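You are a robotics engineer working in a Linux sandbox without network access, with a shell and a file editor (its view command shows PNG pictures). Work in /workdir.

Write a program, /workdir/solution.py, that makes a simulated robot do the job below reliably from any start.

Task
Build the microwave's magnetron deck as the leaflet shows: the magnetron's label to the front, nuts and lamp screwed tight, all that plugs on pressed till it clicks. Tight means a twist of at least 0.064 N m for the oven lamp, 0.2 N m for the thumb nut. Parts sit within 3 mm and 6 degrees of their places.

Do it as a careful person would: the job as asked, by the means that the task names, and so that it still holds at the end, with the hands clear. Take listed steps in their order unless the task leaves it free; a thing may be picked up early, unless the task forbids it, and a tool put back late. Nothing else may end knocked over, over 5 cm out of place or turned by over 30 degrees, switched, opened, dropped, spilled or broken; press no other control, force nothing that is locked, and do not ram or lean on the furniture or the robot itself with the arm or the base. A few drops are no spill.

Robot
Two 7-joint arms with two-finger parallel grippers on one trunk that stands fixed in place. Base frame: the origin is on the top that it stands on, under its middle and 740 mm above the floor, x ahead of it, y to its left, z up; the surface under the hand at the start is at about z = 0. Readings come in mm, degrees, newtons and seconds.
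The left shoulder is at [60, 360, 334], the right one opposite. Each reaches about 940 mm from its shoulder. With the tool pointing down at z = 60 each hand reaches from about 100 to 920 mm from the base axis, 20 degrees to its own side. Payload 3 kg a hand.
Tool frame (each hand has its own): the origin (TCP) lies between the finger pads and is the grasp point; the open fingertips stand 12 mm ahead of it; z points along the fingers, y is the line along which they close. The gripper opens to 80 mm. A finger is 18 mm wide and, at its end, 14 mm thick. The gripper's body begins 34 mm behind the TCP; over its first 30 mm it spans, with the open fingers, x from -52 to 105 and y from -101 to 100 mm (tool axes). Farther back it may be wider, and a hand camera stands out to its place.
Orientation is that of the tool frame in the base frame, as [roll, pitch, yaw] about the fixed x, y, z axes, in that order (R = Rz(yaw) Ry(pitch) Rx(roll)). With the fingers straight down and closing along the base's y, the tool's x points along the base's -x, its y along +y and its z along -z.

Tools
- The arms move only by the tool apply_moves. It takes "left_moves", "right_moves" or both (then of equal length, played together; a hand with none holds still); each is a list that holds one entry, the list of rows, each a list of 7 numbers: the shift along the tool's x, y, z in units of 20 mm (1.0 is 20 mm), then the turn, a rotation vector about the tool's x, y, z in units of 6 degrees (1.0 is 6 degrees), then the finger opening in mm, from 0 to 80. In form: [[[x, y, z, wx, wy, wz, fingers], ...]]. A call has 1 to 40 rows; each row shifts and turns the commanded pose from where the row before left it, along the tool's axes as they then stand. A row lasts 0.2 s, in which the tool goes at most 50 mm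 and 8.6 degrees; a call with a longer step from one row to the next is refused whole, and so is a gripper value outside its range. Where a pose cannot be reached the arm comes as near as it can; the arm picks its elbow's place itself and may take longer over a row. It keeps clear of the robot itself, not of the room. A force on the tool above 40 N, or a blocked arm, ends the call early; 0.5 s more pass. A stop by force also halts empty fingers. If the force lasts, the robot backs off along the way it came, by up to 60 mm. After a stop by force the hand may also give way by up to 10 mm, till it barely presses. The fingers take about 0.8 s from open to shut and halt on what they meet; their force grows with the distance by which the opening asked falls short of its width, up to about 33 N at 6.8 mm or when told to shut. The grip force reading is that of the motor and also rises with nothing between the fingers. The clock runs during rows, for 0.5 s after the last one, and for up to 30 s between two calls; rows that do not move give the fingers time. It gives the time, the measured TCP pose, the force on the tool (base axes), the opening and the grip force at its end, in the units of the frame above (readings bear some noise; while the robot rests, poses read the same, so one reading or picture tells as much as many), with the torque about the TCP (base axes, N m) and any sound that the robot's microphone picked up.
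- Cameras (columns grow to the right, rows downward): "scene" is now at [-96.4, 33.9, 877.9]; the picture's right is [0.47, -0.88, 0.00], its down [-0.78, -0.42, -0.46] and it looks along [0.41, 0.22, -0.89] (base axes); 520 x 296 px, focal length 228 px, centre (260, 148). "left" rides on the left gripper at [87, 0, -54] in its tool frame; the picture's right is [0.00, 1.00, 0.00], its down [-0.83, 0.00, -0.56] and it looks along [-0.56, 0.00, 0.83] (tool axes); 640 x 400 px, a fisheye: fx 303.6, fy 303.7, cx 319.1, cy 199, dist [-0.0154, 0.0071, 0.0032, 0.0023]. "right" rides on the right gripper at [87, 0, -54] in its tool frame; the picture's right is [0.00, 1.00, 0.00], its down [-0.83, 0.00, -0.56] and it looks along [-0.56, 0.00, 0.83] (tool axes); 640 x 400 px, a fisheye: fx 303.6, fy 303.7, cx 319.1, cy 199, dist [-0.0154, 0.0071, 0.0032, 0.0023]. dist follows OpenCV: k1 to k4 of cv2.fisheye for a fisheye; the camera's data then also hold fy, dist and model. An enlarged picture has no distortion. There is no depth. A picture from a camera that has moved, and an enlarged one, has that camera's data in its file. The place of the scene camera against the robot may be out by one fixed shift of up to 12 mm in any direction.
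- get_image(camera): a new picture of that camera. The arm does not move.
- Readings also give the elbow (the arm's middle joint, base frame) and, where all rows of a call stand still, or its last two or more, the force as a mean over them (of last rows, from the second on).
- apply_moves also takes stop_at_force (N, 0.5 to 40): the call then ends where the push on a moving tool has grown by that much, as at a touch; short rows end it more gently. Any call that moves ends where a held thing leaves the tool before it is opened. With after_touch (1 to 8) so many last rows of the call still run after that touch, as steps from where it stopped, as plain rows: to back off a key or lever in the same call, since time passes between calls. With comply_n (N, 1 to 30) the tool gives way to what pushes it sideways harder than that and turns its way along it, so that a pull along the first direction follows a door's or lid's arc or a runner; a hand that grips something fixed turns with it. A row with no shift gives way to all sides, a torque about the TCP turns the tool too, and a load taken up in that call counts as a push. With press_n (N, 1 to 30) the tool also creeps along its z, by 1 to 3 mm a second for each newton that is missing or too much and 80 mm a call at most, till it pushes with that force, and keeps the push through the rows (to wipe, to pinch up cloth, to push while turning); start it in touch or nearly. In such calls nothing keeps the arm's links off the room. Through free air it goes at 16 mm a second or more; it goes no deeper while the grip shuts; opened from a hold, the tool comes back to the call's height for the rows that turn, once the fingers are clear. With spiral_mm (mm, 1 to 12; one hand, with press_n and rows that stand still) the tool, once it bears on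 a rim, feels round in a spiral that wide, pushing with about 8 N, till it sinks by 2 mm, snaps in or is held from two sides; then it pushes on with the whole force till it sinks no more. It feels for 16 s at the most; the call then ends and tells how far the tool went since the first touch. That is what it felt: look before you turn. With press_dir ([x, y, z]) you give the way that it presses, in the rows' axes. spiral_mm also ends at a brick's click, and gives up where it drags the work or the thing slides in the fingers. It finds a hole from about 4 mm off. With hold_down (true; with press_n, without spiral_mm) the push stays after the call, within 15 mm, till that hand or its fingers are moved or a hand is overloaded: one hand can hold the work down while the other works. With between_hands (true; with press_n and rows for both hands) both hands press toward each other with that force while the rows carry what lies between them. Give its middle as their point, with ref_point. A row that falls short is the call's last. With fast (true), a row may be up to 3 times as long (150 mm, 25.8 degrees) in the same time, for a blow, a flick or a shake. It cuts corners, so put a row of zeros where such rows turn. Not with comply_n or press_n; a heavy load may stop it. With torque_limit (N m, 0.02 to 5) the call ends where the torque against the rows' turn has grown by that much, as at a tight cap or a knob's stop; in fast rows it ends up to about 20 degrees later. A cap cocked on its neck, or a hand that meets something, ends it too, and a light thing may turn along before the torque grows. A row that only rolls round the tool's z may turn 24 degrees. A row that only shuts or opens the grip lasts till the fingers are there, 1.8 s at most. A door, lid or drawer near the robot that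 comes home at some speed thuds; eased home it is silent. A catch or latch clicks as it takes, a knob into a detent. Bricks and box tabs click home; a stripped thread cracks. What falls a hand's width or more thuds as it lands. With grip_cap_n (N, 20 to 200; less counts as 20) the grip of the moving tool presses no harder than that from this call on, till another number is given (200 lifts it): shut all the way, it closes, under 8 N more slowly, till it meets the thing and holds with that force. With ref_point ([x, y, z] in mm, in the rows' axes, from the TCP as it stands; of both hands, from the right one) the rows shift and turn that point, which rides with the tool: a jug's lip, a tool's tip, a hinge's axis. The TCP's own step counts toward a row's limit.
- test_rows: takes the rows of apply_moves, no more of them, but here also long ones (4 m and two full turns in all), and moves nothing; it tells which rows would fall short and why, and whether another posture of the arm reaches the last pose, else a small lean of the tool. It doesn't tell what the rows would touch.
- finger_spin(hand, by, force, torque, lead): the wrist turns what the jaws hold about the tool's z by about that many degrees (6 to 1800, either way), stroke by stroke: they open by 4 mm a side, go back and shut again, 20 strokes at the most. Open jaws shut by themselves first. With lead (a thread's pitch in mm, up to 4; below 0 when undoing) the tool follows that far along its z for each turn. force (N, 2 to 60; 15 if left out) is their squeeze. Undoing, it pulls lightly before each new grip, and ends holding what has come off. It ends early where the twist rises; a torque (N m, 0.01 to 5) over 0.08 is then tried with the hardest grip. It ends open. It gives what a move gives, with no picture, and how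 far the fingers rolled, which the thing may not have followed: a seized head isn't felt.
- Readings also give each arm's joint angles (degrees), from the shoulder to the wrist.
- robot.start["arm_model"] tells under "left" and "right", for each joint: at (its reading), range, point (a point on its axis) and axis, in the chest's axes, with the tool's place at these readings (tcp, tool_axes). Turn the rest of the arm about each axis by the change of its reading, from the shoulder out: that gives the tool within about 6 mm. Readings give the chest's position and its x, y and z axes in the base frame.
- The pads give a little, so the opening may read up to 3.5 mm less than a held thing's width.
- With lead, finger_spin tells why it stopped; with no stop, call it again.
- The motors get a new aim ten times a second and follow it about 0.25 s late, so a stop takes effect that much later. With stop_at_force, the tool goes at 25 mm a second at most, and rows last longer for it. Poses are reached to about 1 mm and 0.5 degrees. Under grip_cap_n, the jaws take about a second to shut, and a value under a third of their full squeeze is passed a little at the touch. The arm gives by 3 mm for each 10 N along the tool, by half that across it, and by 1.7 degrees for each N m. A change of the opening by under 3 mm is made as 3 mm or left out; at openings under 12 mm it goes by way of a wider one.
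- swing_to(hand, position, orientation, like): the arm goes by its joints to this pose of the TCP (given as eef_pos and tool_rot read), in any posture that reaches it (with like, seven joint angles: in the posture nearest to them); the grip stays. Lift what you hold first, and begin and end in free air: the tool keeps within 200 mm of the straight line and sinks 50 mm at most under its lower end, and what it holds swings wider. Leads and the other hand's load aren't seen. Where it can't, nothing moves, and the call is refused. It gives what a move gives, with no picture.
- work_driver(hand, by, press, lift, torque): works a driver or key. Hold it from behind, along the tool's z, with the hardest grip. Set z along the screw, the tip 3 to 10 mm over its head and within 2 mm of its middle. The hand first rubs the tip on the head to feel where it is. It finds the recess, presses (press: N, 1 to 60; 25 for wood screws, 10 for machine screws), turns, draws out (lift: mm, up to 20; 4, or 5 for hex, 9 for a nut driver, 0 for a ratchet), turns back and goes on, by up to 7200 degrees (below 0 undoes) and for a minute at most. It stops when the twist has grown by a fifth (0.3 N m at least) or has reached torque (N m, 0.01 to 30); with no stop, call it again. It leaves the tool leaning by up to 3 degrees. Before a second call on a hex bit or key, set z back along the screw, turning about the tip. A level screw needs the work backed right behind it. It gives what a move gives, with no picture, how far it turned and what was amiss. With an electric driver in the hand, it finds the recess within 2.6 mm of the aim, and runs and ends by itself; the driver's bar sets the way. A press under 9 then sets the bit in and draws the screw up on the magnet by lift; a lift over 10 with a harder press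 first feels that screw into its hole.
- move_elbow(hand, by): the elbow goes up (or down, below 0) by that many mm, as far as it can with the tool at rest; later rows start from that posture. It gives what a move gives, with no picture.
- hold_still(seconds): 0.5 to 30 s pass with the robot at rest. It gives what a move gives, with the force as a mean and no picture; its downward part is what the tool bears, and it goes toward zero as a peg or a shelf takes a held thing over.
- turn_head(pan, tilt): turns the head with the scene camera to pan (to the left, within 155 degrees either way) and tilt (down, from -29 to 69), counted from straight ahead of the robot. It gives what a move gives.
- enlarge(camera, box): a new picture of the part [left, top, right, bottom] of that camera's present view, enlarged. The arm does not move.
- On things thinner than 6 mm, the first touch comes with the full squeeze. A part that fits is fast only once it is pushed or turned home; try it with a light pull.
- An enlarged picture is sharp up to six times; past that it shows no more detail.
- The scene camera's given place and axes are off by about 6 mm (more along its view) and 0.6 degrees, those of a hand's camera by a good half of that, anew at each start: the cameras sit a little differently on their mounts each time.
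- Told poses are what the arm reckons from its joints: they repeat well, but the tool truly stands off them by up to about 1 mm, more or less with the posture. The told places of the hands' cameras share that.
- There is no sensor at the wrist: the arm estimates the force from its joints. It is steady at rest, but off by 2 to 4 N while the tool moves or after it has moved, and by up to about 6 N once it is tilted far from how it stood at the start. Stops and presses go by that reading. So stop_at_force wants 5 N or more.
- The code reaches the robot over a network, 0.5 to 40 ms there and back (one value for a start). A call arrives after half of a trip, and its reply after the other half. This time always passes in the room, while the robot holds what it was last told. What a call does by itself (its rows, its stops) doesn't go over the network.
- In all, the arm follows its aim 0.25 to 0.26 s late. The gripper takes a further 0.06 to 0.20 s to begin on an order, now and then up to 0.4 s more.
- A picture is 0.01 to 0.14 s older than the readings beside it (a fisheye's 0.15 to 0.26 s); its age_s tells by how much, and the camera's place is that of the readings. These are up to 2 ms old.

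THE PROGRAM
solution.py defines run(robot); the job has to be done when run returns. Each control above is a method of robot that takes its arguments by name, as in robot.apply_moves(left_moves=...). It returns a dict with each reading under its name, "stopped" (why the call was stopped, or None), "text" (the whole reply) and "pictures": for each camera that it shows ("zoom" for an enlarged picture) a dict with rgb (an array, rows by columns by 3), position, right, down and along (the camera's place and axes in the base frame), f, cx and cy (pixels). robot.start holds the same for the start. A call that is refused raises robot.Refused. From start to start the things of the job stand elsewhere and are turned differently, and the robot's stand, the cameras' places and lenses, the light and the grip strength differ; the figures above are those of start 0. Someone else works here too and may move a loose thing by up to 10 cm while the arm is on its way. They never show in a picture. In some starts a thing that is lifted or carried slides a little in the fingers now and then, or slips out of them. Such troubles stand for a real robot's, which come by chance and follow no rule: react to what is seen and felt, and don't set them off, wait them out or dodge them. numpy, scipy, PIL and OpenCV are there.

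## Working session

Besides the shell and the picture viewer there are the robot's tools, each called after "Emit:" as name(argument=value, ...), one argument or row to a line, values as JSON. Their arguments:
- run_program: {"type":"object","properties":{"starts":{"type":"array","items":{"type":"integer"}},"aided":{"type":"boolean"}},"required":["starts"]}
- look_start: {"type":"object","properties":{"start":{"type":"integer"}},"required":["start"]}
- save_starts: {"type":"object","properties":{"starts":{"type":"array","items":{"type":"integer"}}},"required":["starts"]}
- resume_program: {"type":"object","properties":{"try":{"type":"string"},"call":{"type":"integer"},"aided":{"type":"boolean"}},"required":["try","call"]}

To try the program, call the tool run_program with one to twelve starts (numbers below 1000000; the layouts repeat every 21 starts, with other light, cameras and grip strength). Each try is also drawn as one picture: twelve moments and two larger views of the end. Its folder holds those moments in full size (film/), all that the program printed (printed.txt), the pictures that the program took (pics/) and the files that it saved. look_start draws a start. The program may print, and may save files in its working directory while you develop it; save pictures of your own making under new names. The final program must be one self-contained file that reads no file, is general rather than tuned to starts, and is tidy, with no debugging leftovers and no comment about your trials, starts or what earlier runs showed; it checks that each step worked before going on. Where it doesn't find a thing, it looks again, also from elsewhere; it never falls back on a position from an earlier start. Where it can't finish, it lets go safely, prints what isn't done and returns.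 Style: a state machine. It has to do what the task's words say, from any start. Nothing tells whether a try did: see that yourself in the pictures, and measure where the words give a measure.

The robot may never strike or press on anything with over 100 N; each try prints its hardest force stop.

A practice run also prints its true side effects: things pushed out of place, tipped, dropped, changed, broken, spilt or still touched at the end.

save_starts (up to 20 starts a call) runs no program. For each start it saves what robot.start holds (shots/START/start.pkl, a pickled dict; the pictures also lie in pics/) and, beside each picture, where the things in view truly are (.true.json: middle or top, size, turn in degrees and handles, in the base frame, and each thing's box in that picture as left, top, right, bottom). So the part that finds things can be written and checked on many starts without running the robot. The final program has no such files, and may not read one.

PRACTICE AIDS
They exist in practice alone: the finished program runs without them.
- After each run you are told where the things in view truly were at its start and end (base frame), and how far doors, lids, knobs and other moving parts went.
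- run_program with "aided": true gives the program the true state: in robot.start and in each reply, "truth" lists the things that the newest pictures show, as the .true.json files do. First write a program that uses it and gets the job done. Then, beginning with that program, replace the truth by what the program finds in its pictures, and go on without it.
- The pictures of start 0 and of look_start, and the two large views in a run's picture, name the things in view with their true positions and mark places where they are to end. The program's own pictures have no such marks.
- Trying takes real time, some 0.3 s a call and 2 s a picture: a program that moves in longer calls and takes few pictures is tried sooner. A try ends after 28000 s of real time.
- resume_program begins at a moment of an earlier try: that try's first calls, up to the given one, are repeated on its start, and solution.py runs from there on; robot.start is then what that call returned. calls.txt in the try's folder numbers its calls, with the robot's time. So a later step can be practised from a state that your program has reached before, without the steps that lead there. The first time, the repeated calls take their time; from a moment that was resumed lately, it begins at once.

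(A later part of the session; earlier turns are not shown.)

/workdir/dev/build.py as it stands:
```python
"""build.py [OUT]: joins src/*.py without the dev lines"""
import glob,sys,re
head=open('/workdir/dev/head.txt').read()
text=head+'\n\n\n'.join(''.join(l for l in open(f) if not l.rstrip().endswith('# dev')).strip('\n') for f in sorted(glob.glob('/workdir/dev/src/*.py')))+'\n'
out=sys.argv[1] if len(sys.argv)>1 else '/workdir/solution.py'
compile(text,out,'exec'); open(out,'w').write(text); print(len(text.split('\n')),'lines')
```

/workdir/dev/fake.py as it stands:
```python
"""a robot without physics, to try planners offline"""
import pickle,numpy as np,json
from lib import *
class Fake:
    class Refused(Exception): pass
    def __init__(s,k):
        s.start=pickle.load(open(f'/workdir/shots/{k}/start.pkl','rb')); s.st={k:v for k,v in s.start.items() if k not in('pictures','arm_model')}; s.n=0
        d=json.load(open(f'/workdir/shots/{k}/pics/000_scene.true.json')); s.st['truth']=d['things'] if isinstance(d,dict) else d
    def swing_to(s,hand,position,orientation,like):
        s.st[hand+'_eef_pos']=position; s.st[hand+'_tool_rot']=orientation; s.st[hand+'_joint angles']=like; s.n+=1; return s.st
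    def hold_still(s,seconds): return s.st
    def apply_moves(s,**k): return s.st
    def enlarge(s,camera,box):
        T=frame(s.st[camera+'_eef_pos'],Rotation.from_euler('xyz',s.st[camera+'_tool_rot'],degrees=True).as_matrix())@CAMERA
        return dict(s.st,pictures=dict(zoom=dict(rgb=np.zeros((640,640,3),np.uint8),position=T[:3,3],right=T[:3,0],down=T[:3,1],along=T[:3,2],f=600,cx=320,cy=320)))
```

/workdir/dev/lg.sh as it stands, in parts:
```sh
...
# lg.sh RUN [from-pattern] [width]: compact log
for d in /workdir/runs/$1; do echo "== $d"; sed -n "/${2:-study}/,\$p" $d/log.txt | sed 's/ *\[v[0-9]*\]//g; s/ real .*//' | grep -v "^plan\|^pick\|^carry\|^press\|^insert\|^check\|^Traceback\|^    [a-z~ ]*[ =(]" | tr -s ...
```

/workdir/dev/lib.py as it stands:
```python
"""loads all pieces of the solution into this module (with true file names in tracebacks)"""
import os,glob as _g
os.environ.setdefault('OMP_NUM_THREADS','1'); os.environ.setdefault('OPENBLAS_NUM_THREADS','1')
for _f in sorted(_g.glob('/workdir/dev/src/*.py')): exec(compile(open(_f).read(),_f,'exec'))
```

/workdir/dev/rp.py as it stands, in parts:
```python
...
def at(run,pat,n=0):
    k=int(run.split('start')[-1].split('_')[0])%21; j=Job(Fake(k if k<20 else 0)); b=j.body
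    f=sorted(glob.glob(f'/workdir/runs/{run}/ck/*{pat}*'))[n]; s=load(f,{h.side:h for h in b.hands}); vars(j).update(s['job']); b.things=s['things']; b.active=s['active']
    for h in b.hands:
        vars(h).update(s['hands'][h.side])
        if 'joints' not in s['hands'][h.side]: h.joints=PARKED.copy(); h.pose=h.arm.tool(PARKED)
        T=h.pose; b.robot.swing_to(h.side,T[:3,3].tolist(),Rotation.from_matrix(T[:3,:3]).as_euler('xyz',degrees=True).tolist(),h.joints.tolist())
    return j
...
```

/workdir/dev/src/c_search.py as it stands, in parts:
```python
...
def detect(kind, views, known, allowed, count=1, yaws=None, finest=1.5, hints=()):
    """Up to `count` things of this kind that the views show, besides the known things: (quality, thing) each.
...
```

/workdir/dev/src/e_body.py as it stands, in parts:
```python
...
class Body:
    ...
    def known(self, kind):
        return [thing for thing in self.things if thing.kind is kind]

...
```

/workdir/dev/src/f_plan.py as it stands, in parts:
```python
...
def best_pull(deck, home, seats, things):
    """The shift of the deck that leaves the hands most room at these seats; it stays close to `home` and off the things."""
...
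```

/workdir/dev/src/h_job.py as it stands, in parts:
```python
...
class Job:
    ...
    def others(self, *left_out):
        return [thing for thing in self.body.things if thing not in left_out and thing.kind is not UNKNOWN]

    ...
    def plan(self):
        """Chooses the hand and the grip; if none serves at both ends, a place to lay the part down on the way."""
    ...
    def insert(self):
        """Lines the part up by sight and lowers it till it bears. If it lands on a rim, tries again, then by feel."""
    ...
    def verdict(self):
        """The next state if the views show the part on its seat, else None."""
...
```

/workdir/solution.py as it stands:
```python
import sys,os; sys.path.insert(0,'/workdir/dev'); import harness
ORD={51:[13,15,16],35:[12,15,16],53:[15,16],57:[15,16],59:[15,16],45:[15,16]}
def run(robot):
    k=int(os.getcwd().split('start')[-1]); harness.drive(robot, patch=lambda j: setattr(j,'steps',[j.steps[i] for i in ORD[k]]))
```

```bash
cd /workdir/dev; cat > /tmp/t.py <<'EOF'
import sys; sys.path.insert(0,'/workdir/dev')
from rp import *
for run,pat in (('029_start44','plan_2005.70'),('029_start49','plan_2200.90')):
    j=at(run,pat); t=time.time(); print(j.plan().__name__,'%.0f s'%(time.time()-t))
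j=at('029_start44','pick_2005.70'); f=detect(j.part.kind,j.views,j.others(j.part),lambda p:np.linalg.norm(p-j.part.middle)<70,finest=0.9); print(f[0][0],f[0][1].middle-j.part.middle)
j=at('029_start31','make_room'); d=j.body.known(DECK)[0]; print(best_pull(d,j.home,[(-110,-75,0),(-190,-50,0)],[t for t in j.body.things if t.kind in PARTS or t.kind in TRAYS]))
j=at('029_start44','check',3); 
j=at('029_start44','settle',3); j.step.part=None; print(j.verdict())
EOF
python3 /tmp/t.py 2>&1 | tail -20; python3 build.py; cp -r src src_v8
head -20 /workdir/solution.py
```

```text
  plan 22.1 left lean 90 width 19 direct False open 33 33 way 2 2
pick 28 s
  plan 38.3 left lean 80 width 40 direct False open 54 54 way 2 2
pick 3 s
0.5926211698764606 [ 0.01358398 -0.0143361   0.05049519]
[39.39231012 -6.94592711  0.        ]
  base 0.61 0.61 w303 [-0.5 -0.   0.2] [ 0.08 -0.05  0.04]
  verdict [-0.6  0.6 -0.2] [-0.1 -0.1 -0. ] False
The gasket is fitted.
<bound method Job.settle of <lib.Job object at 0x7fdbe7bc4b90>>
2557 lines
"""Builds the microwave's magnetron deck.

The hand cameras find the things by fitting models of their shapes to the pictures. A state machine (`Job`) then takes
the leaflet's steps in order: it looks at the part, picks it up, lines it up over its seat by sight, presses or screws it
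home, and checks the result before it goes on.
"""

import contextlib
import heapq
import itertools
from collections import deque
from dataclasses import dataclass, field
from functools import cache, cached_property, lru_cache, reduce

import cv2
import numpy as np
from scipy.sparse.csgraph import dijkstra
from scipy.spatial import ConvexHull
from scipy.spatial.transform import Rotation
```

Emit:
run_program(
  starts=[20,84,85,88,89,90,92,96,97,100],
  aided=false,
)

```text
start 20: the program ran to its end; ended at 2796 s after 1458 calls; force stops 0; side effects: none; picture: runs/031_start20/film.png
truly, at the start (base frame, mm): magnetron deck middle [320.0, 134.0, 30.0], turned -89.0 degrees; mesh gasket middle [478.0, 270.0, 19.0], turned -90.0 degrees; magnetron middle [241.0, 469.0, 65.0], turned -83.0 degrees; fan motor middle [308.0, -130.0, 27.0], turned -90.0 degrees; air duct middle [465.0, 633.0, 50.0], turned -132.0 degrees; capacitor middle [377.0, -397.0, 45.0], turned -50.0 degrees; rubber grommet middle [487.0, -282.0, 6.0], turned -153.0 degrees; rubber grommet middle [359.0, -181.0, 6.0], turned 87.0 degrees; thumb nut middle [315.0, -292.0, 16.0], turned 51.0 degrees; thumb nut middle [363.0, -217.0, 16.0], turned -90.0 degrees; thumb nut middle [363.0, -273.0, 16.0], turned -90.0 degrees; thermal cutout middle [378.0, 602.0, 10.0], turned -29.0 degrees; filter box lid middle [607.0, 490.0, 12.0], turned 164.0 degrees; blower wheel middle [150.0, 599.0, 14.0], turned -26.0 degrees; cartridge fuse middle [479.0, -35.0, 21.0], turned -90.0 degrees; power relay middle [426.0, -276.0, 14.0], turned -77.0 degrees
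truly, at the end (base frame, mm): magnetron deck middle [336.0, 116.0, 30.0], turned -90.0 degrees; mesh gasket middle [335.0, 226.0, 38.0], turned -30.0 degrees; magnetron middle [336.0, 226.0, 73.0], turned -90.0 degrees; fan motor middle [336.0, 51.0, 50.0], turned -90.0 degrees; air duct middle [336.0, 134.0, 62.0], turned 90.0 degrees; capacitor middle [396.0, -49.0, 57.0], turned -91.0 degrees; rubber grommet middle [404.0, 51.0, 18.0], turned -120.0 degrees; thermal cutout middle [336.0, 196.0, 108.0], turned -75.0 degrees; filter box lid middle [336.0, 242.0, 129.0], turned -90.0 degrees; blower wheel middle [336.0, 51.0, 77.0], turned -148.0 degrees; cartridge fuse middle [270.0, -50.0, 25.0], turned -90.0 degrees; power relay middle [331.0, -49.0, 36.0], turned 90.0 degrees; terminal boot middle [396.0, -49.0, 102.0], turned -91.0 degrees; oven lamp middle [285.0, 306.0, 43.0], turned -42.0 degrees
The grommet is fitted.
The grommet is fitted.
The gasket is fitted.
The magnetron is fitted.
The motor is fitted.
Setback in the state "carry": the part slipped out of the fingers
Setback in the state "carry": the part slipped out of the fingers
Setback in the state "study": the nut is not where it was
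Setback in the state "carry": the part slipped out of the fingers
The nut is fitted.
The nut is fitted.
The nut is fitted.
The nut is fitted.
The lid is fitted.
The cutout is fitted.
The duct is fitted.
The wheel is fitted.
The relay is fitted.
The fuse is fitted.
The capacitor is fitted.
The boot is fitted.
The lamp is fitted.
The magnetron deck is built.

start 84: the program ran to its end; ended at 5257 s after 2684 calls; force stops 1, the hardest at 40 N; side effects: none; picture: runs/031_start84/film.png
truly, at the start (base frame, mm): magnetron deck middle [280.0, 250.0, 30.0], turned -90.0 degrees; mesh gasket middle [455.0, 327.0, 19.0], turned -87.0 degrees; magnetron middle [211.0, 543.0, 65.0], turned -88.0 degrees; fan motor middle [304.0, -23.0, 27.0], turned -85.0 degrees; air duct middle [344.0, 691.0, 50.0], turned 165.0 degrees; capacitor middle [582.0, -136.0, 45.0], turned -12.0 degrees; rubber grommet middle [259.0, -274.0, 6.0], turned -171.0 degrees; thumb nut middle [264.0, -113.0, 16.0], turned -96.0 degrees; thumb nut middle [259.0, -169.0, 16.0], turned -96.0 degrees; thumb nut middle [324.0, -119.0, 16.0], turned -96.0 degrees; thumb nut middle [319.0, -175.0, 16.0], turned -96.0 degrees; thermal cutout middle [484.0, 223.0, 10.0], turned 65.0 degrees; filter box lid middle [585.0, 523.0, 12.0], turned 38.0 degrees; blower wheel middle [232.0, 735.0, 14.0], turned 42.0 degrees; cartridge fuse middle [479.0, 65.0, 21.0], turned -90.0 degrees; power relay middle [484.0, 175.0, 19.0], turned -132.0 degrees
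truly, at the end (base frame, mm): magnetron deck middle [312.0, 227.0, 30.0], turned -91.0 degrees; mesh gasket middle [314.0, 337.0, 38.0], turned -71.0 degrees; magnetron middle [314.0, 336.0, 73.0], turned -91.0 degrees; fan motor middle [312.0, 161.0, 50.0], turned -91.0 degrees; air duct middle [312.0, 245.0, 62.0], turned 89.0 degrees; capacitor middle [370.0, 61.0, 57.0], turned -91.0 degrees; thermal cutout middle [313.0, 306.0, 108.0], turned -103.0 degrees; filter box lid middle [314.0, 352.0, 129.0], turned -91.0 degrees; blower wheel middle [312.0, 161.0, 77.0], turned 86.0 degrees; cartridge fuse middle [244.0, 64.0, 25.0], turned -91.0 degrees; power relay middle [306.0, 62.0, 37.0], turned 88.0 degrees; terminal boot middle [370.0, 61.0, 102.0], turned -91.0 degrees; oven lamp middle [265.0, 417.0, 43.0], turned 78.0 degrees; wednesday label roll middle [18.0, -1022.0, 34.0], turned 90.0 degrees; friday label roll middle [18.0, -1078.0, 34.0], turned 90.0 degrees; knob rest middle [198.0, -1050.0, 6.0], turned -90.0 degrees
The grommet is fitted.
Setback in the state "pick": the grommet is not where it was
Setback in the state "study": the grommet is not where it was
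The grommet is fitted.
The gasket is fitted.
The magnetron is fitted.
The motor is fitted.
The nut is fitted.
The nut is fitted.
The nut is fitted.
The nut is fitted.
The lid is fitted.
The cutout is fitted.
The duct is fitted.
The wheel is fitted.
The relay is fitted.
The fuse is fitted.
The capacitor is fitted.
The boot is fitted.
The lamp is fitted.
The magnetron deck is built.

start 85: the program ran to its end; ended at 2916 s after 1542 calls; force stops 0; side effects: none; picture: runs/031_start85/film.png
truly, at the start (base frame, mm): magnetron deck middle [310.0, 58.0, 30.0], turned -94.0 degrees; mesh gasket middle [478.0, 170.0, 19.0], turned -90.0 degrees; magnetron middle [237.0, 381.0, 54.0], turned 84.0 degrees; fan motor middle [321.0, -232.0, 27.0], turned -89.0 degrees; air duct middle [376.0, 515.0, 50.0], turned -159.0 degrees; capacitor middle [572.0, -273.0, 45.0], turned -161.0 degrees; thumb nut middle [259.0, -324.0, 16.0], turned -94.0 degrees; thumb nut middle [236.0, -378.0, 16.0], turned -124.0 degrees; thumb nut middle [319.0, -328.0, 16.0], turned -94.0 degrees; thumb nut middle [315.0, -384.0, 16.0], turned -94.0 degrees; thermal cutout middle [556.0, 459.0, 10.0], turned -16.0 degrees; filter box lid middle [478.0, 245.0, 20.0], turned -90.0 degrees; cartridge fuse middle [479.0, -135.0, 21.0], turned -90.0 degrees; power relay middle [491.0, -185.0, 22.0], turned 37.0 degrees; terminal boot middle [472.0, 24.0, 10.0], turned 83.0 degrees; oven lamp middle [461.0, 346.0, 20.0], turned -62.0 degrees
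truly, at the end (base frame, mm): magnetron deck middle [309.0, 58.0, 30.0], turned -94.0 degrees; mesh gasket middle [318.0, 167.0, 38.0], turned -61.0 degrees; magnetron middle [317.0, 168.0, 73.0], turned -94.0 degrees; fan motor middle [304.0, -7.0, 50.0], turned -94.0 degrees; air duct middle [311.0, 75.0, 62.0], turned 86.0 degrees; capacitor middle [358.0, -111.0, 57.0], turned -94.0 degrees; thumb nut middle [243.0, 173.0, 50.0], turned -40.0 degrees; thermal cutout middle [315.0, 138.0, 108.0], turned -89.0 degrees; filter box lid middle [318.0, 184.0, 129.0], turned 86.0 degrees; blower wheel middle [304.0, -7.0, 77.0], turned 71.0 degrees; cartridge fuse middle [231.0, -104.0, 25.0], turned -94.0 degrees; power relay middle [292.0, -106.0, 37.0], turned 86.0 degrees; terminal boot middle [358.0, -111.0, 102.0], turned 85.0 degrees; oven lamp middle [274.0, 251.0, 43.0], turned -67.0 degrees
The grommet is fitted.
The grommet is fitted.
The gasket is fitted.
The magnetron is fitted.
Setback in the state "carry": the part slipped out of the fingers
Setback in the state "study": the arm did not get there: stopped (left hand): the held thing left the tool; the commanded pose is now the measured one
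Setback in the state "study": the motor is not where it was
The motor is fitted.
The nut is fitted.
The nut is fitted.
The nut is fitted.
The nut is fitted.
The lid is fitted.
The cutout is fitted.
Setback in the state "carry": the part slipped out of the fingers
The duct is fitted.
The wheel is fitted.
The relay is fitted.
The fuse is fitted.
The capacitor is fitted.
The boot is fitted.
The lamp is fitted.
The magnetron deck is built.

start 88: the program ran to its end; ended at 2892 s after 1502 calls; force stops 0; side effects: none; picture: runs/031_start88/film.png
truly, at the start (base frame, mm): magnetron deck middle [292.0, 135.0, 30.0], turned -91.0 degrees; mesh gasket middle [478.0, 270.0, 19.0], turned -90.0 degrees; magnetron middle [330.0, 452.0, 65.0], turned -105.0 degrees; fan motor middle [316.0, -138.0, 27.0], turned -89.0 degrees; air duct middle [532.0, 591.0, 50.0], turned -57.0 degrees; capacitor middle [398.0, -349.0, 45.0], turned -47.0 degrees; thumb nut middle [315.0, -210.0, 16.0], turned -92.0 degrees; thumb nut middle [313.0, -266.0, 16.0], turned -92.0 degrees; thumb nut middle [364.0, -205.0, 16.0], turned 11.0 degrees; thumb nut middle [373.0, -268.0, 16.0], turned -92.0 degrees; thermal cutout middle [465.0, 80.0, 10.0], turned -113.0 degrees; filter box lid middle [238.0, 583.0, 12.0], turned 180.0 degrees; blower wheel middle [42.0, 531.0, 14.0], turned 22.0 degrees; cartridge fuse middle [464.0, -48.0, 21.0], turned -92.0 degrees; power relay middle [652.0, -196.0, 14.0], turned -3.0 degrees; terminal boot middle [124.0, -92.0, 10.0], turned 96.0 degrees
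truly, at the end (base frame, mm): magnetron deck middle [329.0, 115.0, 30.0], turned -91.0 degrees; mesh gasket middle [330.0, 225.0, 38.0], turned -61.0 degrees; magnetron middle [331.0, 226.0, 73.0], turned -91.0 degrees; fan motor middle [330.0, 50.0, 50.0], turned -91.0 degrees; air duct middle [329.0, 133.0, 62.0], turned -91.0 degrees; capacitor middle [388.0, -51.0, 57.0], turned -90.0 degrees; thumb nut middle [255.0, 226.0, 50.0], turned 37.0 degrees; thumb nut middle [261.0, 51.0, 34.0], turned -67.0 degrees; thumb nut middle [405.0, 225.0, 50.0], turned 48.0 degrees; thumb nut middle [397.0, 50.0, 34.0], turned -62.0 degrees; thermal cutout middle [331.0, 196.0, 108.0], turned -44.0 degrees; filter box lid middle [331.0, 242.0, 129.0], turned 89.0 degrees; blower wheel middle [330.0, 50.0, 77.0], turned -112.0 degrees; cartridge fuse middle [262.0, -51.0, 25.0], turned -91.0 degrees; power relay middle [322.0, -49.0, 37.0], turned 89.0 degrees; terminal boot middle [388.0, -51.0, 102.0], turned 90.0 degrees
The grommet is fitted.
The grommet is fitted.
The gasket is fitted.
The magnetron is fitted.
The motor is fitted.
Setback in the state "carry": the part slipped out of the fingers
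The nut is fitted.
The nut is fitted.
The nut is fitted.
The nut is fitted.
The lid is fitted.
The cutout is fitted.
The duct is fitted.
The wheel is fitted.
The relay is fitted.
The fuse is fitted.
The capacitor is fitted.
The boot is fitted.
Setback in the state "screw": the hand met something
The lamp is fitted.
The magnetron deck is built.

start 89: the program ran to its end; ended at 3028 s after 1629 calls; force stops 1, the hardest at 40 N; side effects: none; picture: runs/031_start89/film.png
truly, at the start (base frame, mm): magnetron deck middle [313.0, 50.0, 30.0], turned -90.0 degrees; mesh gasket middle [478.0, 170.0, 19.0], turned -90.0 degrees; magnetron middle [231.0, 391.0, 65.0], turned -118.0 degrees; fan motor middle [72.0, -180.0, 27.0], turned -49.0 degrees; air duct middle [309.0, 577.0, 50.0], turned -31.0 degrees; capacitor middle [448.0, -417.0, 45.0], turned 23.0 degrees; thermal cutout middle [432.0, 289.0, 14.0], turned -178.0 degrees; filter box lid middle [579.0, 406.0, 12.0], turned -39.0 degrees; blower wheel middle [129.0, 125.0, 14.0], turned -13.0 degrees; cartridge fuse middle [471.0, -139.0, 21.0], turned -92.0 degrees; power relay middle [467.0, -25.0, 18.0], turned 109.0 degrees; terminal boot middle [401.0, -239.0, 10.0], turned 111.0 degrees; oven lamp middle [478.0, 370.0, 35.0], turned -90.0 degrees; parts board middle [478.0, 270.0, 11.0], turned -90.0 degrees; parts board middle [469.0, -184.0, 11.0], turned -92.0 degrees; magnetron stand middle [231.0, 391.0, 16.0], turned -118.0 degrees
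truly, at the end (base frame, mm): magnetron deck middle [313.0, 50.0, 30.0], turned -90.0 degrees; mesh gasket middle [313.0, 161.0, 38.0], turned -45.0 degrees; magnetron middle [314.0, 161.0, 73.0], turned -90.0 degrees; fan motor middle [312.0, -15.0, 50.0], turned -91.0 degrees; air duct middle [313.0, 68.0, 62.0], turned -90.0 degrees; capacitor middle [372.0, -114.0, 57.0], turned -90.0 degrees; thermal cutout middle [314.0, 131.0, 108.0], turned -79.0 degrees; filter box lid middle [314.0, 177.0, 129.0], turned -90.0 degrees; blower wheel middle [313.0, -15.0, 77.0], turned -27.0 degrees; cartridge fuse middle [246.0, -115.0, 25.0], turned -90.0 degrees; power relay middle [308.0, -115.0, 36.0], turned 90.0 degrees; terminal boot middle [372.0, -114.0, 102.0], turned 90.0 degrees; oven lamp middle [263.0, 240.0, 43.0], turned 105.0 degrees
The grommet is fitted.
The grommet is fitted.
The gasket is fitted.
The magnetron is fitted.
The motor is fitted.
Setback in the state "carry": the part slipped out of the fingers
The nut is fitted.
The nut is fitted.
The nut is fitted.
The nut is fitted.
The lid is fitted.
The cutout is fitted.
The duct is fitted.
The wheel is fitted.
The relay is fitted.
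Setback in the state "pick": the fingers missed the fuse
The fuse is fitted.
The capacitor is fitted.
Setback in the state "retry": the boot does not go in
The boot is fitted.
The lamp is fitted.
The magnetron deck is built.

start 90: the program ran to its end; ended at 2120 s after 1088 calls; force stops 0; side effects: none; picture: runs/031_start90/film.png
truly, at the start (base frame, mm): magnetron deck middle [297.0, 155.0, 30.0], turned -87.0 degrees; mesh gasket middle [478.0, 270.0, 19.0], turned -90.0 degrees; magnetron middle [323.0, 498.0, 65.0], turned -75.0 degrees; fan motor middle [206.0, -126.0, 27.0], turned -97.0 degrees; air duct middle [208.0, 662.0, 50.0], turned -105.0 degrees; capacitor middle [581.0, -138.0, 16.0], turned -65.0 degrees; rubber grommet middle [335.0, -121.0, 6.0], turned -164.0 degrees; thumb nut middle [278.0, -230.0, 16.0], turned -81.0 degrees; thumb nut middle [287.0, -285.0, 16.0], turned -81.0 degrees; thumb nut middle [337.0, -221.0, 16.0], turned -81.0 degrees; thumb nut middle [364.0, -289.0, 16.0], turned 141.0 degrees; thermal cutout middle [463.0, 112.0, 10.0], turned -55.0 degrees; filter box lid middle [478.0, 345.0, 20.0], turned -90.0 degrees; blower wheel middle [129.0, 526.0, 14.0], turned -142.0 degrees; cartridge fuse middle [470.0, -35.0, 21.0], turned -87.0 degrees; power relay middle [433.0, -232.0, 19.0], turned -26.0 degrees
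truly, at the end (base frame, mm): magnetron deck middle [323.0, 128.0, 30.0], turned -88.0 degrees; mesh gasket middle [321.0, 238.0, 38.0], turned -60.0 degrees; magnetron middle [320.0, 238.0, 73.0], turned -88.0 degrees; fan motor middle [326.0, 63.0, 50.0], turned -89.0 degrees; air duct middle [323.0, 146.0, 62.0], turned 92.0 degrees; capacitor middle [581.0, -138.0, 16.0], turned -65.0 degrees; rubber grommet middle [258.0, 61.0, 18.0], turned -164.0 degrees; rubber grommet middle [393.0, 64.0, 18.0], turned -105.0 degrees; thumb nut middle [257.0, 61.0, 34.0], turned -93.0 degrees; thumb nut middle [245.0, 235.0, 50.0], turned 10.0 degrees; thumb nut middle [393.0, 65.0, 34.0], turned 146.0 degrees; thermal cutout middle [321.0, 208.0, 108.0], turned -76.0 degrees; filter box lid middle [319.0, 254.0, 129.0], turned -88.0 degrees; blower wheel middle [326.0, 63.0, 77.0], turned 97.0 degrees; cartridge fuse middle [470.0, -35.0, 21.0], turned -87.0 degrees; power relay middle [282.0, -123.0, 15.0], turned -98.0 degrees
The grommet is fitted.
The grommet is fitted.
The gasket is fitted.
The magnetron is fitted.
The motor is fitted.
The nut is fitted.
The nut is fitted.
The nut is fitted.
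The nut is fitted.
The lid is fitted.
The cutout is fitted.
The duct is fitted.
The wheel is fitted.
Setback in the state "replan": there is no way to put the relay down
Setback in the state "replan": there is no way to put the relay down
Setback in the state "replan": there is no way to put the relay down
Setback in the state "replan": there is no way to put the relay down
Setback in the state "replan": there is no way to put the relay down
Setback in the state "replan": there is no way to put the relay down
Setback in the state "replan": there is no way to put the relay down
Setback in the state "replan": there is no way to put the relay down
Setback in the state "replan": there is no way to put the relay down
Setback in the state "replan": there is no way to put the relay down
Setback in the state "replan": there is no way to put the relay down
Setback in the state "replan": there is no way to put the relay down
Setback in the state "replan": there is no way to put the relay down
Setback in the state "replan": there is no way to put the relay down
Setback in the state "replan": there is no way to put the relay down
Not done: relay, fuse, capacitor, boot, lamp

start 92: the program ran to its end; ended at 2762 s after 1477 calls; force stops 0; side effects: none; picture: runs/031_start92/film.png
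truly, at the start (base frame, mm): magnetron deck middle [309.0, -40.0, 30.0], turned -90.0 degrees; mesh gasket middle [472.0, 26.0, 19.0], turned -88.0 degrees; magnetron middle [285.0, 288.0, 65.0], turned -89.0 degrees; fan motor middle [330.0, -343.0, 27.0], turned -94.0 degrees; air duct middle [454.0, 369.0, 50.0], turned -6.0 degrees; capacitor middle [544.0, -317.0, 45.0], turned 121.0 degrees; rubber grommet middle [426.0, -458.0, 6.0], turned 101.0 degrees; thumb nut middle [273.0, -418.0, 16.0], turned 10.0 degrees; thumb nut middle [293.0, -471.0, 16.0], turned -89.0 degrees; thumb nut middle [352.0, -415.0, 16.0], turned -89.0 degrees; thumb nut middle [340.0, -469.0, 16.0], turned -93.0 degrees; filter box lid middle [469.0, 101.0, 20.0], turned -88.0 degrees; blower wheel middle [99.0, -10.0, 14.0], turned -137.0 degrees; cartridge fuse middle [479.0, -235.0, 21.0], turned -90.0 degrees; power relay middle [536.0, -401.0, 14.0], turned -12.0 degrees; terminal boot middle [285.0, -537.0, 10.0], turned 107.0 degrees
truly, at the end (base frame, mm): magnetron deck middle [309.0, -40.0, 30.0], turned -90.0 degrees; mesh gasket middle [309.0, 70.0, 38.0], turned -75.0 degrees; magnetron middle [307.0, 70.0, 73.0], turned -90.0 degrees; fan motor middle [310.0, -105.0, 50.0], turned -90.0 degrees; air duct middle [310.0, -22.0, 62.0], turned -90.0 degrees; capacitor middle [370.0, -204.0, 57.0], turned -90.0 degrees; filter box lid middle [308.0, 86.0, 129.0], turned -90.0 degrees; blower wheel middle [310.0, -105.0, 77.0], turned -166.0 degrees; cartridge fuse middle [244.0, -206.0, 25.0], turned -90.0 degrees; power relay middle [305.0, -205.0, 36.0], turned 91.0 degrees; terminal boot middle [370.0, -204.0, 102.0], turned -89.0 degrees; oven lamp middle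 [258.0, 150.0, 43.0], turned -60.0 degrees; rear stop middle [273.0, 1045.0, 34.0], turned -90.0 degrees; parts board middle [158.0, 1045.0, 9.0], turned -90.0 degrees
Setback in the state "pick": the grommet is not where it was
Setback in the state "study": the grommet is not where it was
Setback in the state "insert": the part slipped out of the fingers
The grommet is fitted.
The grommet is fitted.
The gasket is fitted.
Setback in the state "pick": the part slipped out of the fingers
The magnetron is fitted.
The motor is fitted.
The nut is fitted.
The nut is fitted.
The nut is fitted.
The nut is fitted.
The lid is fitted.
The cutout is fitted.
The duct is fitted.
The wheel is fitted.
The relay is fitted.
The fuse is fitted.
The capacitor is fitted.
The boot is fitted.
The lamp is fitted.
The magnetron deck is built.

start 96: the program ran to its end; ended at 2660 s after 1371 calls; force stops 0; side effects: none; picture: runs/031_start96/film.png
truly, at the start (base frame, mm): magnetron deck middle [313.0, 150.0, 30.0], turned -90.0 degrees; mesh gasket middle [478.0, 270.0, 19.0], turned -90.0 degrees; magnetron middle [301.0, 487.0, 65.0], turned -108.0 degrees; fan motor middle [336.0, -126.0, 27.0], turned -90.0 degrees; air duct middle [499.0, 581.0, 50.0], turned 2.0 degrees; capacitor middle [603.0, -187.0, 45.0], turned 160.0 degrees; rubber grommet middle [143.0, 225.0, 6.0], turned 74.0 degrees; thumb nut middle [334.0, -227.0, 16.0], turned -134.0 degrees; thumb nut middle [298.0, -279.0, 16.0], turned 149.0 degrees; thumb nut middle [389.0, -271.0, 16.0], turned -120.0 degrees; thumb nut middle [361.0, -319.0, 16.0], turned -120.0 degrees; thermal cutout middle [98.0, 234.0, 10.0], turned -162.0 degrees; filter box lid middle [460.0, 138.0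, 12.0], turned -178.0 degrees; blower wheel middle [237.0, 624.0, 14.0], turned -100.0 degrees; cartridge fuse middle [479.0, -35.0, 21.0], turned -90.0 degrees; power relay middle [174.0, -111.0, 14.0], turned -77.0 degrees
truly, at the end (base frame, mm): magnetron deck middle [313.0, 150.0, 30.0], turned -90.0 degrees; mesh gasket middle [313.0, 260.0, 38.0], turned -60.0 degrees; magnetron middle [312.0, 260.0, 73.0], turned -90.0 degrees; fan motor middle [312.0, 86.0, 50.0], turned -90.0 degrees; air duct middle [313.0, 169.0, 62.0], turned -90.0 degrees; capacitor middle [373.0, -14.0, 57.0], turned -90.0 degrees; rubber grommet middle [245.0, 86.0, 18.0], turned 42.0 degrees; thumb nut middle [238.0, 260.0, 50.0], turned -87.0 degrees; thermal cutout middle [312.0, 230.0, 108.0], turned -108.0 degrees; filter box lid middle [312.0, 276.0, 129.0], turned -91.0 degrees; blower wheel middle [312.0, 86.0, 77.0], turned 156.0 degrees; cartridge fuse middle [247.0, -16.0, 25.0], turned -90.0 degrees; power relay middle [307.0, -15.0, 36.0], turned 90.0 degrees; terminal boot middle [373.0, -14.0, 102.0], turned -89.0 degrees; oven lamp middle [263.0, 340.0, 43.0], turned -45.0 degrees
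The grommet is fitted.
The grommet is fitted.
The gasket is fitted.
The magnetron is fitted.
The motor is fitted.
The nut is fitted.
The nut is fitted.
The nut is fitted.
The nut is fitted.
The lid is fitted.
The cutout is fitted.
The duct is fitted.
The wheel is fitted.
The relay is fitted.
The fuse is fitted.
The capacitor is fitted.
The boot is fitted.
The lamp is fitted.
The magnetron deck is built.

start 97: the program ran to its end; ended at 2691 s after 1407 calls; force stops 1, the hardest at 40 N; side effects: none; picture: runs/031_start97/film.png
truly, at the start (base frame, mm): magnetron deck middle [315.0, 56.0, 30.0], turned -91.0 degrees; mesh gasket middle [478.0, 170.0, 19.0], turned -90.0 degrees; magnetron middle [318.0, 344.0, 65.0], turned -85.0 degrees; fan motor middle [606.0, -269.0, 27.0], turned -167.0 degrees; air duct middle [437.0, 543.0, 50.0], turned -108.0 degrees; rubber grommet middle [415.0, -388.0, 6.0], turned -75.0 degrees; rubber grommet middle [517.0, -385.0, 6.0], turned 84.0 degrees; thumb nut middle [245.0, -292.0, 16.0], turned -106.0 degrees; thumb nut middle [230.0, -346.0, 16.0], turned -106.0 degrees; thumb nut middle [303.0, -308.0, 16.0], turned -106.0 degrees; thumb nut middle [287.0, -362.0, 16.0], turned -106.0 degrees; thermal cutout middle [571.0, 401.0, 10.0], turned -60.0 degrees; filter box lid middle [255.0, 481.0, 12.0], turned -103.0 degrees; blower wheel middle [61.0, 125.0, 14.0], turned 54.0 degrees; cartridge fuse middle [479.0, -135.0, 21.0], turned -90.0 degrees; power relay middle [401.0, -253.0, 14.0], turned 33.0 degrees
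truly, at the end (base frame, mm): magnetron deck middle [315.0, 56.0, 30.0], turned -91.0 degrees; mesh gasket middle [317.0, 166.0, 38.0], turned -75.0 degrees; magnetron middle [318.0, 165.0, 73.0], turned -91.0 degrees; fan motor middle [314.0, -9.0, 50.0], turned -92.0 degrees; air duct middle [315.0, 74.0, 62.0], turned 89.0 degrees; capacitor middle [373.0, -110.0, 57.0], turned -91.0 degrees; thumb nut middle [242.0, 167.0, 50.0], turned 39.0 degrees; thumb nut middle [246.0, -8.0, 34.0], turned -30.0 degrees; thermal cutout middle [317.0, 135.0, 108.0], turned -91.0 degrees; filter box lid middle [318.0, 181.0, 129.0], turned -91.0 degrees; blower wheel middle [314.0, -9.0, 77.0], turned 0.0 degrees; cartridge fuse middle [246.0, -110.0, 25.0], turned -91.0 degrees; power relay middle [307.0, -109.0, 36.0], turned 89.0 degrees; terminal boot middle [373.0, -110.0, 102.0], turned 89.0 degrees; oven lamp middle [269.0, 247.0, 43.0], turned 104.0 degrees
Setback in the state "pick": the grommet is not where it was
Setback in the state "study": the grommet is not where it was
The grommet is fitted.
The grommet is fitted.
The gasket is fitted.
The magnetron is fitted.
The motor is fitted.
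The nut is fitted.
The nut is fitted.
The nut is fitted.
The nut is fitted.
The lid is fitted.
Setback in the state "set_down": the part slipped out of the fingers
The cutout is fitted.
The duct is fitted.
The wheel is fitted.
The relay is fitted.
The fuse is fitted.
The capacitor is fitted.
The boot is fitted.
The lamp is fitted.
The magnetron deck is built.

start 100: the program ran to its end; ended at 2863 s after 1475 calls; force stops 1, the hardest at 40 N; side effects: none; picture: runs/031_start100/film.png
truly, at the start (base frame, mm): magnetron deck middle [309.0, 233.0, 30.0], turned -91.0 degrees; mesh gasket middle [478.0, 370.0, 19.0], turned -90.0 degrees; magnetron middle [231.0, 547.0, 59.0], turned -94.0 degrees; fan motor middle [308.0, -30.0, 27.0], turned -90.0 degrees; air duct middle [358.0, 742.0, 50.0], turned -98.0 degrees; capacitor middle [290.0, -258.0, 45.0], turned -62.0 degrees; thumb nut middle [278.0, -106.0, 16.0], turned -86.0 degrees; thumb nut middle [283.0, -162.0, 16.0], turned -86.0 degrees; thumb nut middle [322.0, -107.0, 16.0], turned -61.0 degrees; thumb nut middle [343.0, -157.0, 16.0], turned -86.0 degrees; thermal cutout middle [497.0, 275.0, 10.0], turned -124.0 degrees; filter box lid middle [489.0, 699.0, 12.0], turned 173.0 degrees; blower wheel middle [242.0, 731.0, 14.0], turned -116.0 degrees; cartridge fuse middle [472.0, 85.0, 21.0], turned -88.0 degrees; power relay middle [420.0, -185.0, 14.0], turned -27.0 degrees; terminal boot middle [579.0, -165.0, 10.0], turned 132.0 degrees
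truly, at the end (base frame, mm): magnetron deck middle [333.0, 218.0, 30.0], turned -91.0 degrees; mesh gasket middle [336.0, 328.0, 38.0], turned -165.0 degrees; magnetron middle [336.0, 328.0, 73.0], turned -91.0 degrees; fan motor middle [332.0, 153.0, 50.0], turned -91.0 degrees; air duct middle [333.0, 236.0, 62.0], turned 89.0 degrees; capacitor middle [389.0, 51.0, 57.0], turned -92.0 degrees; thumb nut middle [263.0, 155.0, 34.0], turned -148.0 degrees; thumb nut middle [410.0, 326.0, 50.0], turned -36.0 degrees; thermal cutout middle [335.0, 298.0, 108.0], turned -80.0 degrees; filter box lid middle [336.0, 344.0, 129.0], turned -91.0 degrees; blower wheel middle [332.0, 153.0, 77.0], turned 124.0 degrees; cartridge fuse middle [263.0, 55.0, 25.0], turned -91.0 degrees; power relay middle [323.0, 53.0, 36.0], turned 88.0 degrees; terminal boot middle [389.0, 51.0, 102.0], turned 88.0 degrees; oven lamp middle [287.0, 409.0, 43.0], turned -45.0 degrees; wednesday label roll middle [18.0, -1022.0, 34.0], turned 90.0 degrees
The grommet is fitted.
The grommet is fitted.
The gasket is fitted.
The magnetron is fitted.
The motor is fitted.
The nut is fitted.
The nut is fitted.
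The nut is fitted.
The nut is fitted.
The lid is fitted.
Setback in the state "plan": there is no way to bring the cutout to its seat
Setback in the state "pick": the hand met something
The cutout is fitted.
The duct is fitted.
The wheel is fitted.
The relay is fitted.
The fuse is fitted.
The capacitor is fitted.
The boot is fitted.
The lamp is fitted.
The magnetron deck is built.
```

```bash
cd /workdir/runs; ls 031_start84; head -5 031_start84/calls.txt | cut -c1-250; cat 031_start84/printed.txt | tail -5; ls 031_start84/film 031_start84/pics | head -30; ls 031_start90/pics | tail -8
```

```text
calls.txt
film
film.png
pics
printed.txt
solution.py
1 1.9 s apply_moves
2 3.5 s apply_moves
3 5.2 s swing_to
4 7.2 s swing_to
5 8.8 s swing_to
The fuse is fitted.
The capacitor is fitted.
The boot is fitted.
The lamp is fitted.
The magnetron deck is built.
031_start84/film:
00_0s.png
01_82s.png
02_227s.png
03_447s.png
04_883s.png
05_1222s.png
06_1865s.png
07_2551s.png
08_3304s.png
09_3858s.png
10_4532s.png
11_5257s.png

031_start84/pics:
000_left.json
000_left.png
000_right.json
000_right.png
000_scene.json
000_scene.png
010_zoom.json
010_zoom.png
013_zoom.json
013_zoom.png
017_zoom.json
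017_zoom.png
020_zoom.json
020_zoom.png
024_zoom.json
985_zoom.json
985_zoom.png
989_zoom.json
989_zoom.png
993_zoom.json
993_zoom.png
998_zoom.json
998_zoom.png
```

View /workdir/runs/031_start90/film.png

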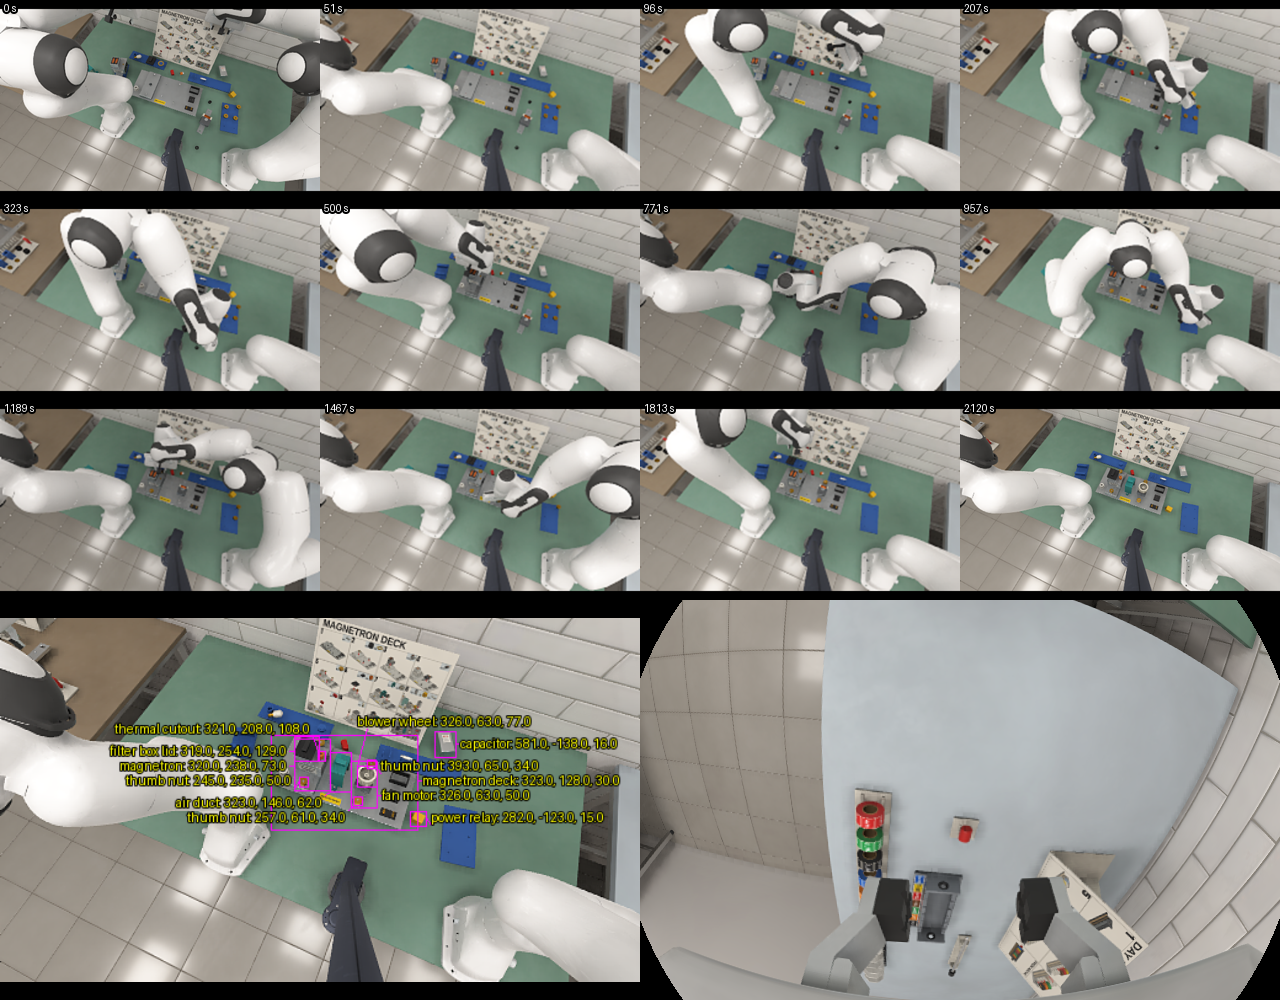

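```bash
cd /workdir/runs; python3 - <<'EOF'
import itertools
for s in (84,):
    L=[l.split() for l in open(f'031_start{s}/calls.txt')]
    # runs of many apply_moves in a row
    i=0
    for k,g in itertools.groupby(L,key=lambda l:l[3]):
        g=list(g)
        if k=='apply_moves' and len(g)>12: print(s,g[0][0],g[0][1],len(g),'%.0f s'%(float(g[-1][1])-float(g[0][1])))
L=[l.split() for l in open('031_start90/calls.txt')]
print(' '.join(f'{l[0]}:{l[1]}:{l[3][:5]}' for l in L[-62:]))
EOF
```

```text
84 409 756.5 196 475 s
84 622 1280.5 171 330 s
84 810 1659.0 171 336 s
84 1044 2079.0 157 400 s
84 1223 2508.0 47 98 s
84 1328 2687.7 154 366 s
84 1500 3090.1 136 273 s
84 1654 3396.4 47 96 s
84 1764 3575.9 154 373 s
84 1938 3976.0 106 219 s
84 2338 4651.7 36 44 s
84 2613 5073.5 64 174 s
1026:2017.2:apply 1027:2018.7:apply 1028:2021.4:swing 1029:2023.9:swing 1030:2025.1:swing 1031:2026.2:hold_ 1032:2026.2:enlar 1033:2026.6:test_ 1034:2029.2:apply 1035:2030.2:hold_ 1036:2030.2:enlar 1037:2030.8:test_ 1038:2030.8:test_ 1039:2031.5:apply 1040:2035.3:apply 1041:2037.4:apply 1042:2039.5:apply 1043:2041.4:apply 1044:2042.9:apply 1045:2043.9:hold_ 1046:2044.0:enlar 1047:2045.3:apply 1048:2046.3:hold_ 1049:2046.3:enlar 1050:2050.5:swing 1051:2051.6:apply 1052:2052.6:hold_ 1053:2052.6:enlar 1054:2057.4:swing 1055:2060.2:swing 1056:2061.2:hold_ 1057:2061.2:enlar 1058:2065.5:swing 1059:2068.2:swing 1060:2070.7:swing 1061:2073.0:swing 1062:2075.3:swing 1063:2076.6:apply 1064:2077.6:hold_ 1065:2077.6:enlar 1066:2077.7:test_ 1067:2079.4:apply 1068:2080.4:hold_ 1069:2080.4:enlar 1070:2080.6:test_ 1071:2081.3:apply 1072:2082.8:apply 1073:2084.1:apply 1074:2085.6:apply 1075:2086.9:apply 1076:2089.6:swing 1077:2091.9:swing 1078:2093.8:swing 1079:2095.8:swing 1080:2096.8:hold_ 1081:2096.8:enlar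 1082:2109.4:apply 1083:2110.6:apply 1084:2112.7:apply 1085:2116.0:swing 1086:2119.3:swing 1087:2120.0:swing
```

```bash
cd /workdir/runs; python3 - <<'EOF'
import itertools
for s in (20,84,85,88,89,90,92,96,97,100):
    L=[l.split() for l in open(f'031_start{s}/calls.txt')]
    print(s,[len(g) for k,g in ((k,list(g)) for k,g in itertools.groupby(L,key=lambda l:l[3])) if k=='apply_moves' and len(g)>20])
EOF
for s in 31 35 39 44 45 49 51 53 57 59; do echo -n "$s: "; grep -h " held$" 029_start$s/log.txt | sed 's/ held//' | tr '\n' ' '; echo; done; ls /workdir/dev/*.py | xargs grep -ln "finger_spin"; sed -n 1,60p /workdir/dev/tstroke.py | cut -c1-200
```

```text
20 [80, 67, 65, 68, 61]
84 [196, 171, 171, 157, 47, 154, 136, 47, 154, 106, 36, 64]
85 [67, 67, 67, 61, 61, 53]
88 [83, 76, 65, 65, 58, 49]
89 [82, 94, 65, 68, 36, 36, 64]
90 [36, 72, 68, 68, 61]
92 [36, 69, 65, 65, 68, 36, 58]
96 [67, 67, 68, 63, 61]
97 [92, 72, 67, 72, 58]
100 [87, 67, 68, 65, 114]
31: 0101234 1234 1234 1234 1234 
35: 01234 000121012100123 12123232323234 1234 1234 101234 01234 00121234 1234 
39: 121001234 100000121000000 000000000123210 1234 1234 1234 1234 
44: 1210001234 121001234 1234 1234 01232321234 
45: 1234 121234 1234 1234 010123232323232 01234 12123234 
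49: 1234 1234 1234 1234 1234 
51: 0101234 121010123212321 001000100012323 01001234 000010012121212 121212100100001 1234 1234 
53: 101234 1234 1234 1232321001234 0123234 
57: 01234 1234 1234 10123234 1234 
59: 1234 0101234 1234 1234 1234 
/workdir/dev/exp1.py
from data import *
from fake import Fake
import sys
K={k.name:k for k in list(NAMES.values())+list(TRAYS)+[LEAFLET,MAST]}
b=Body(Fake(0))
for h in b.hands: h.joints=PARKED
for a in sys.argv[2:]:
    x,y,yaw=map(float,a.split(',')); D=shift(x,y)@turn(Z,yaw); steps=leaflet_steps(); out=[]
    for i in map(int,sys.argv[1].split(',')):
        b.things=[Thing(MAST,np.eye(4)),Thing(DECK,D)]
        for st in steps[:i]: b.things.append(Thing(st.kind,b.known(st.base)[0].pose@st.seat))
        st=steps[i]; t0=time.time(); r=next(filter(None,(best_stroke(Site(b,Thing(st.kind,np.eye(4)),D@st.seat,st.entry+6,notch=n),b.hands) for n in(15,2))),None)
        if r: g,s,d=r[1]; T=s.way[-1]; out.append('%d: %.0f %s lean %d z %.0f yaw %.0f span %d open %.0f %s way %d [%.0fs]'%(i,r[0],s.hand.side[0],g.lean,g.tool[2,3],np.degrees(np.arctan2(T[1,0],T[0,0
        else: out.append('%d: NONE [%.0fs]'%(i,time.time()-t0))
    print(a,*out,sep='\n   ' if len(out)>1 else ' ',flush=True)
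```

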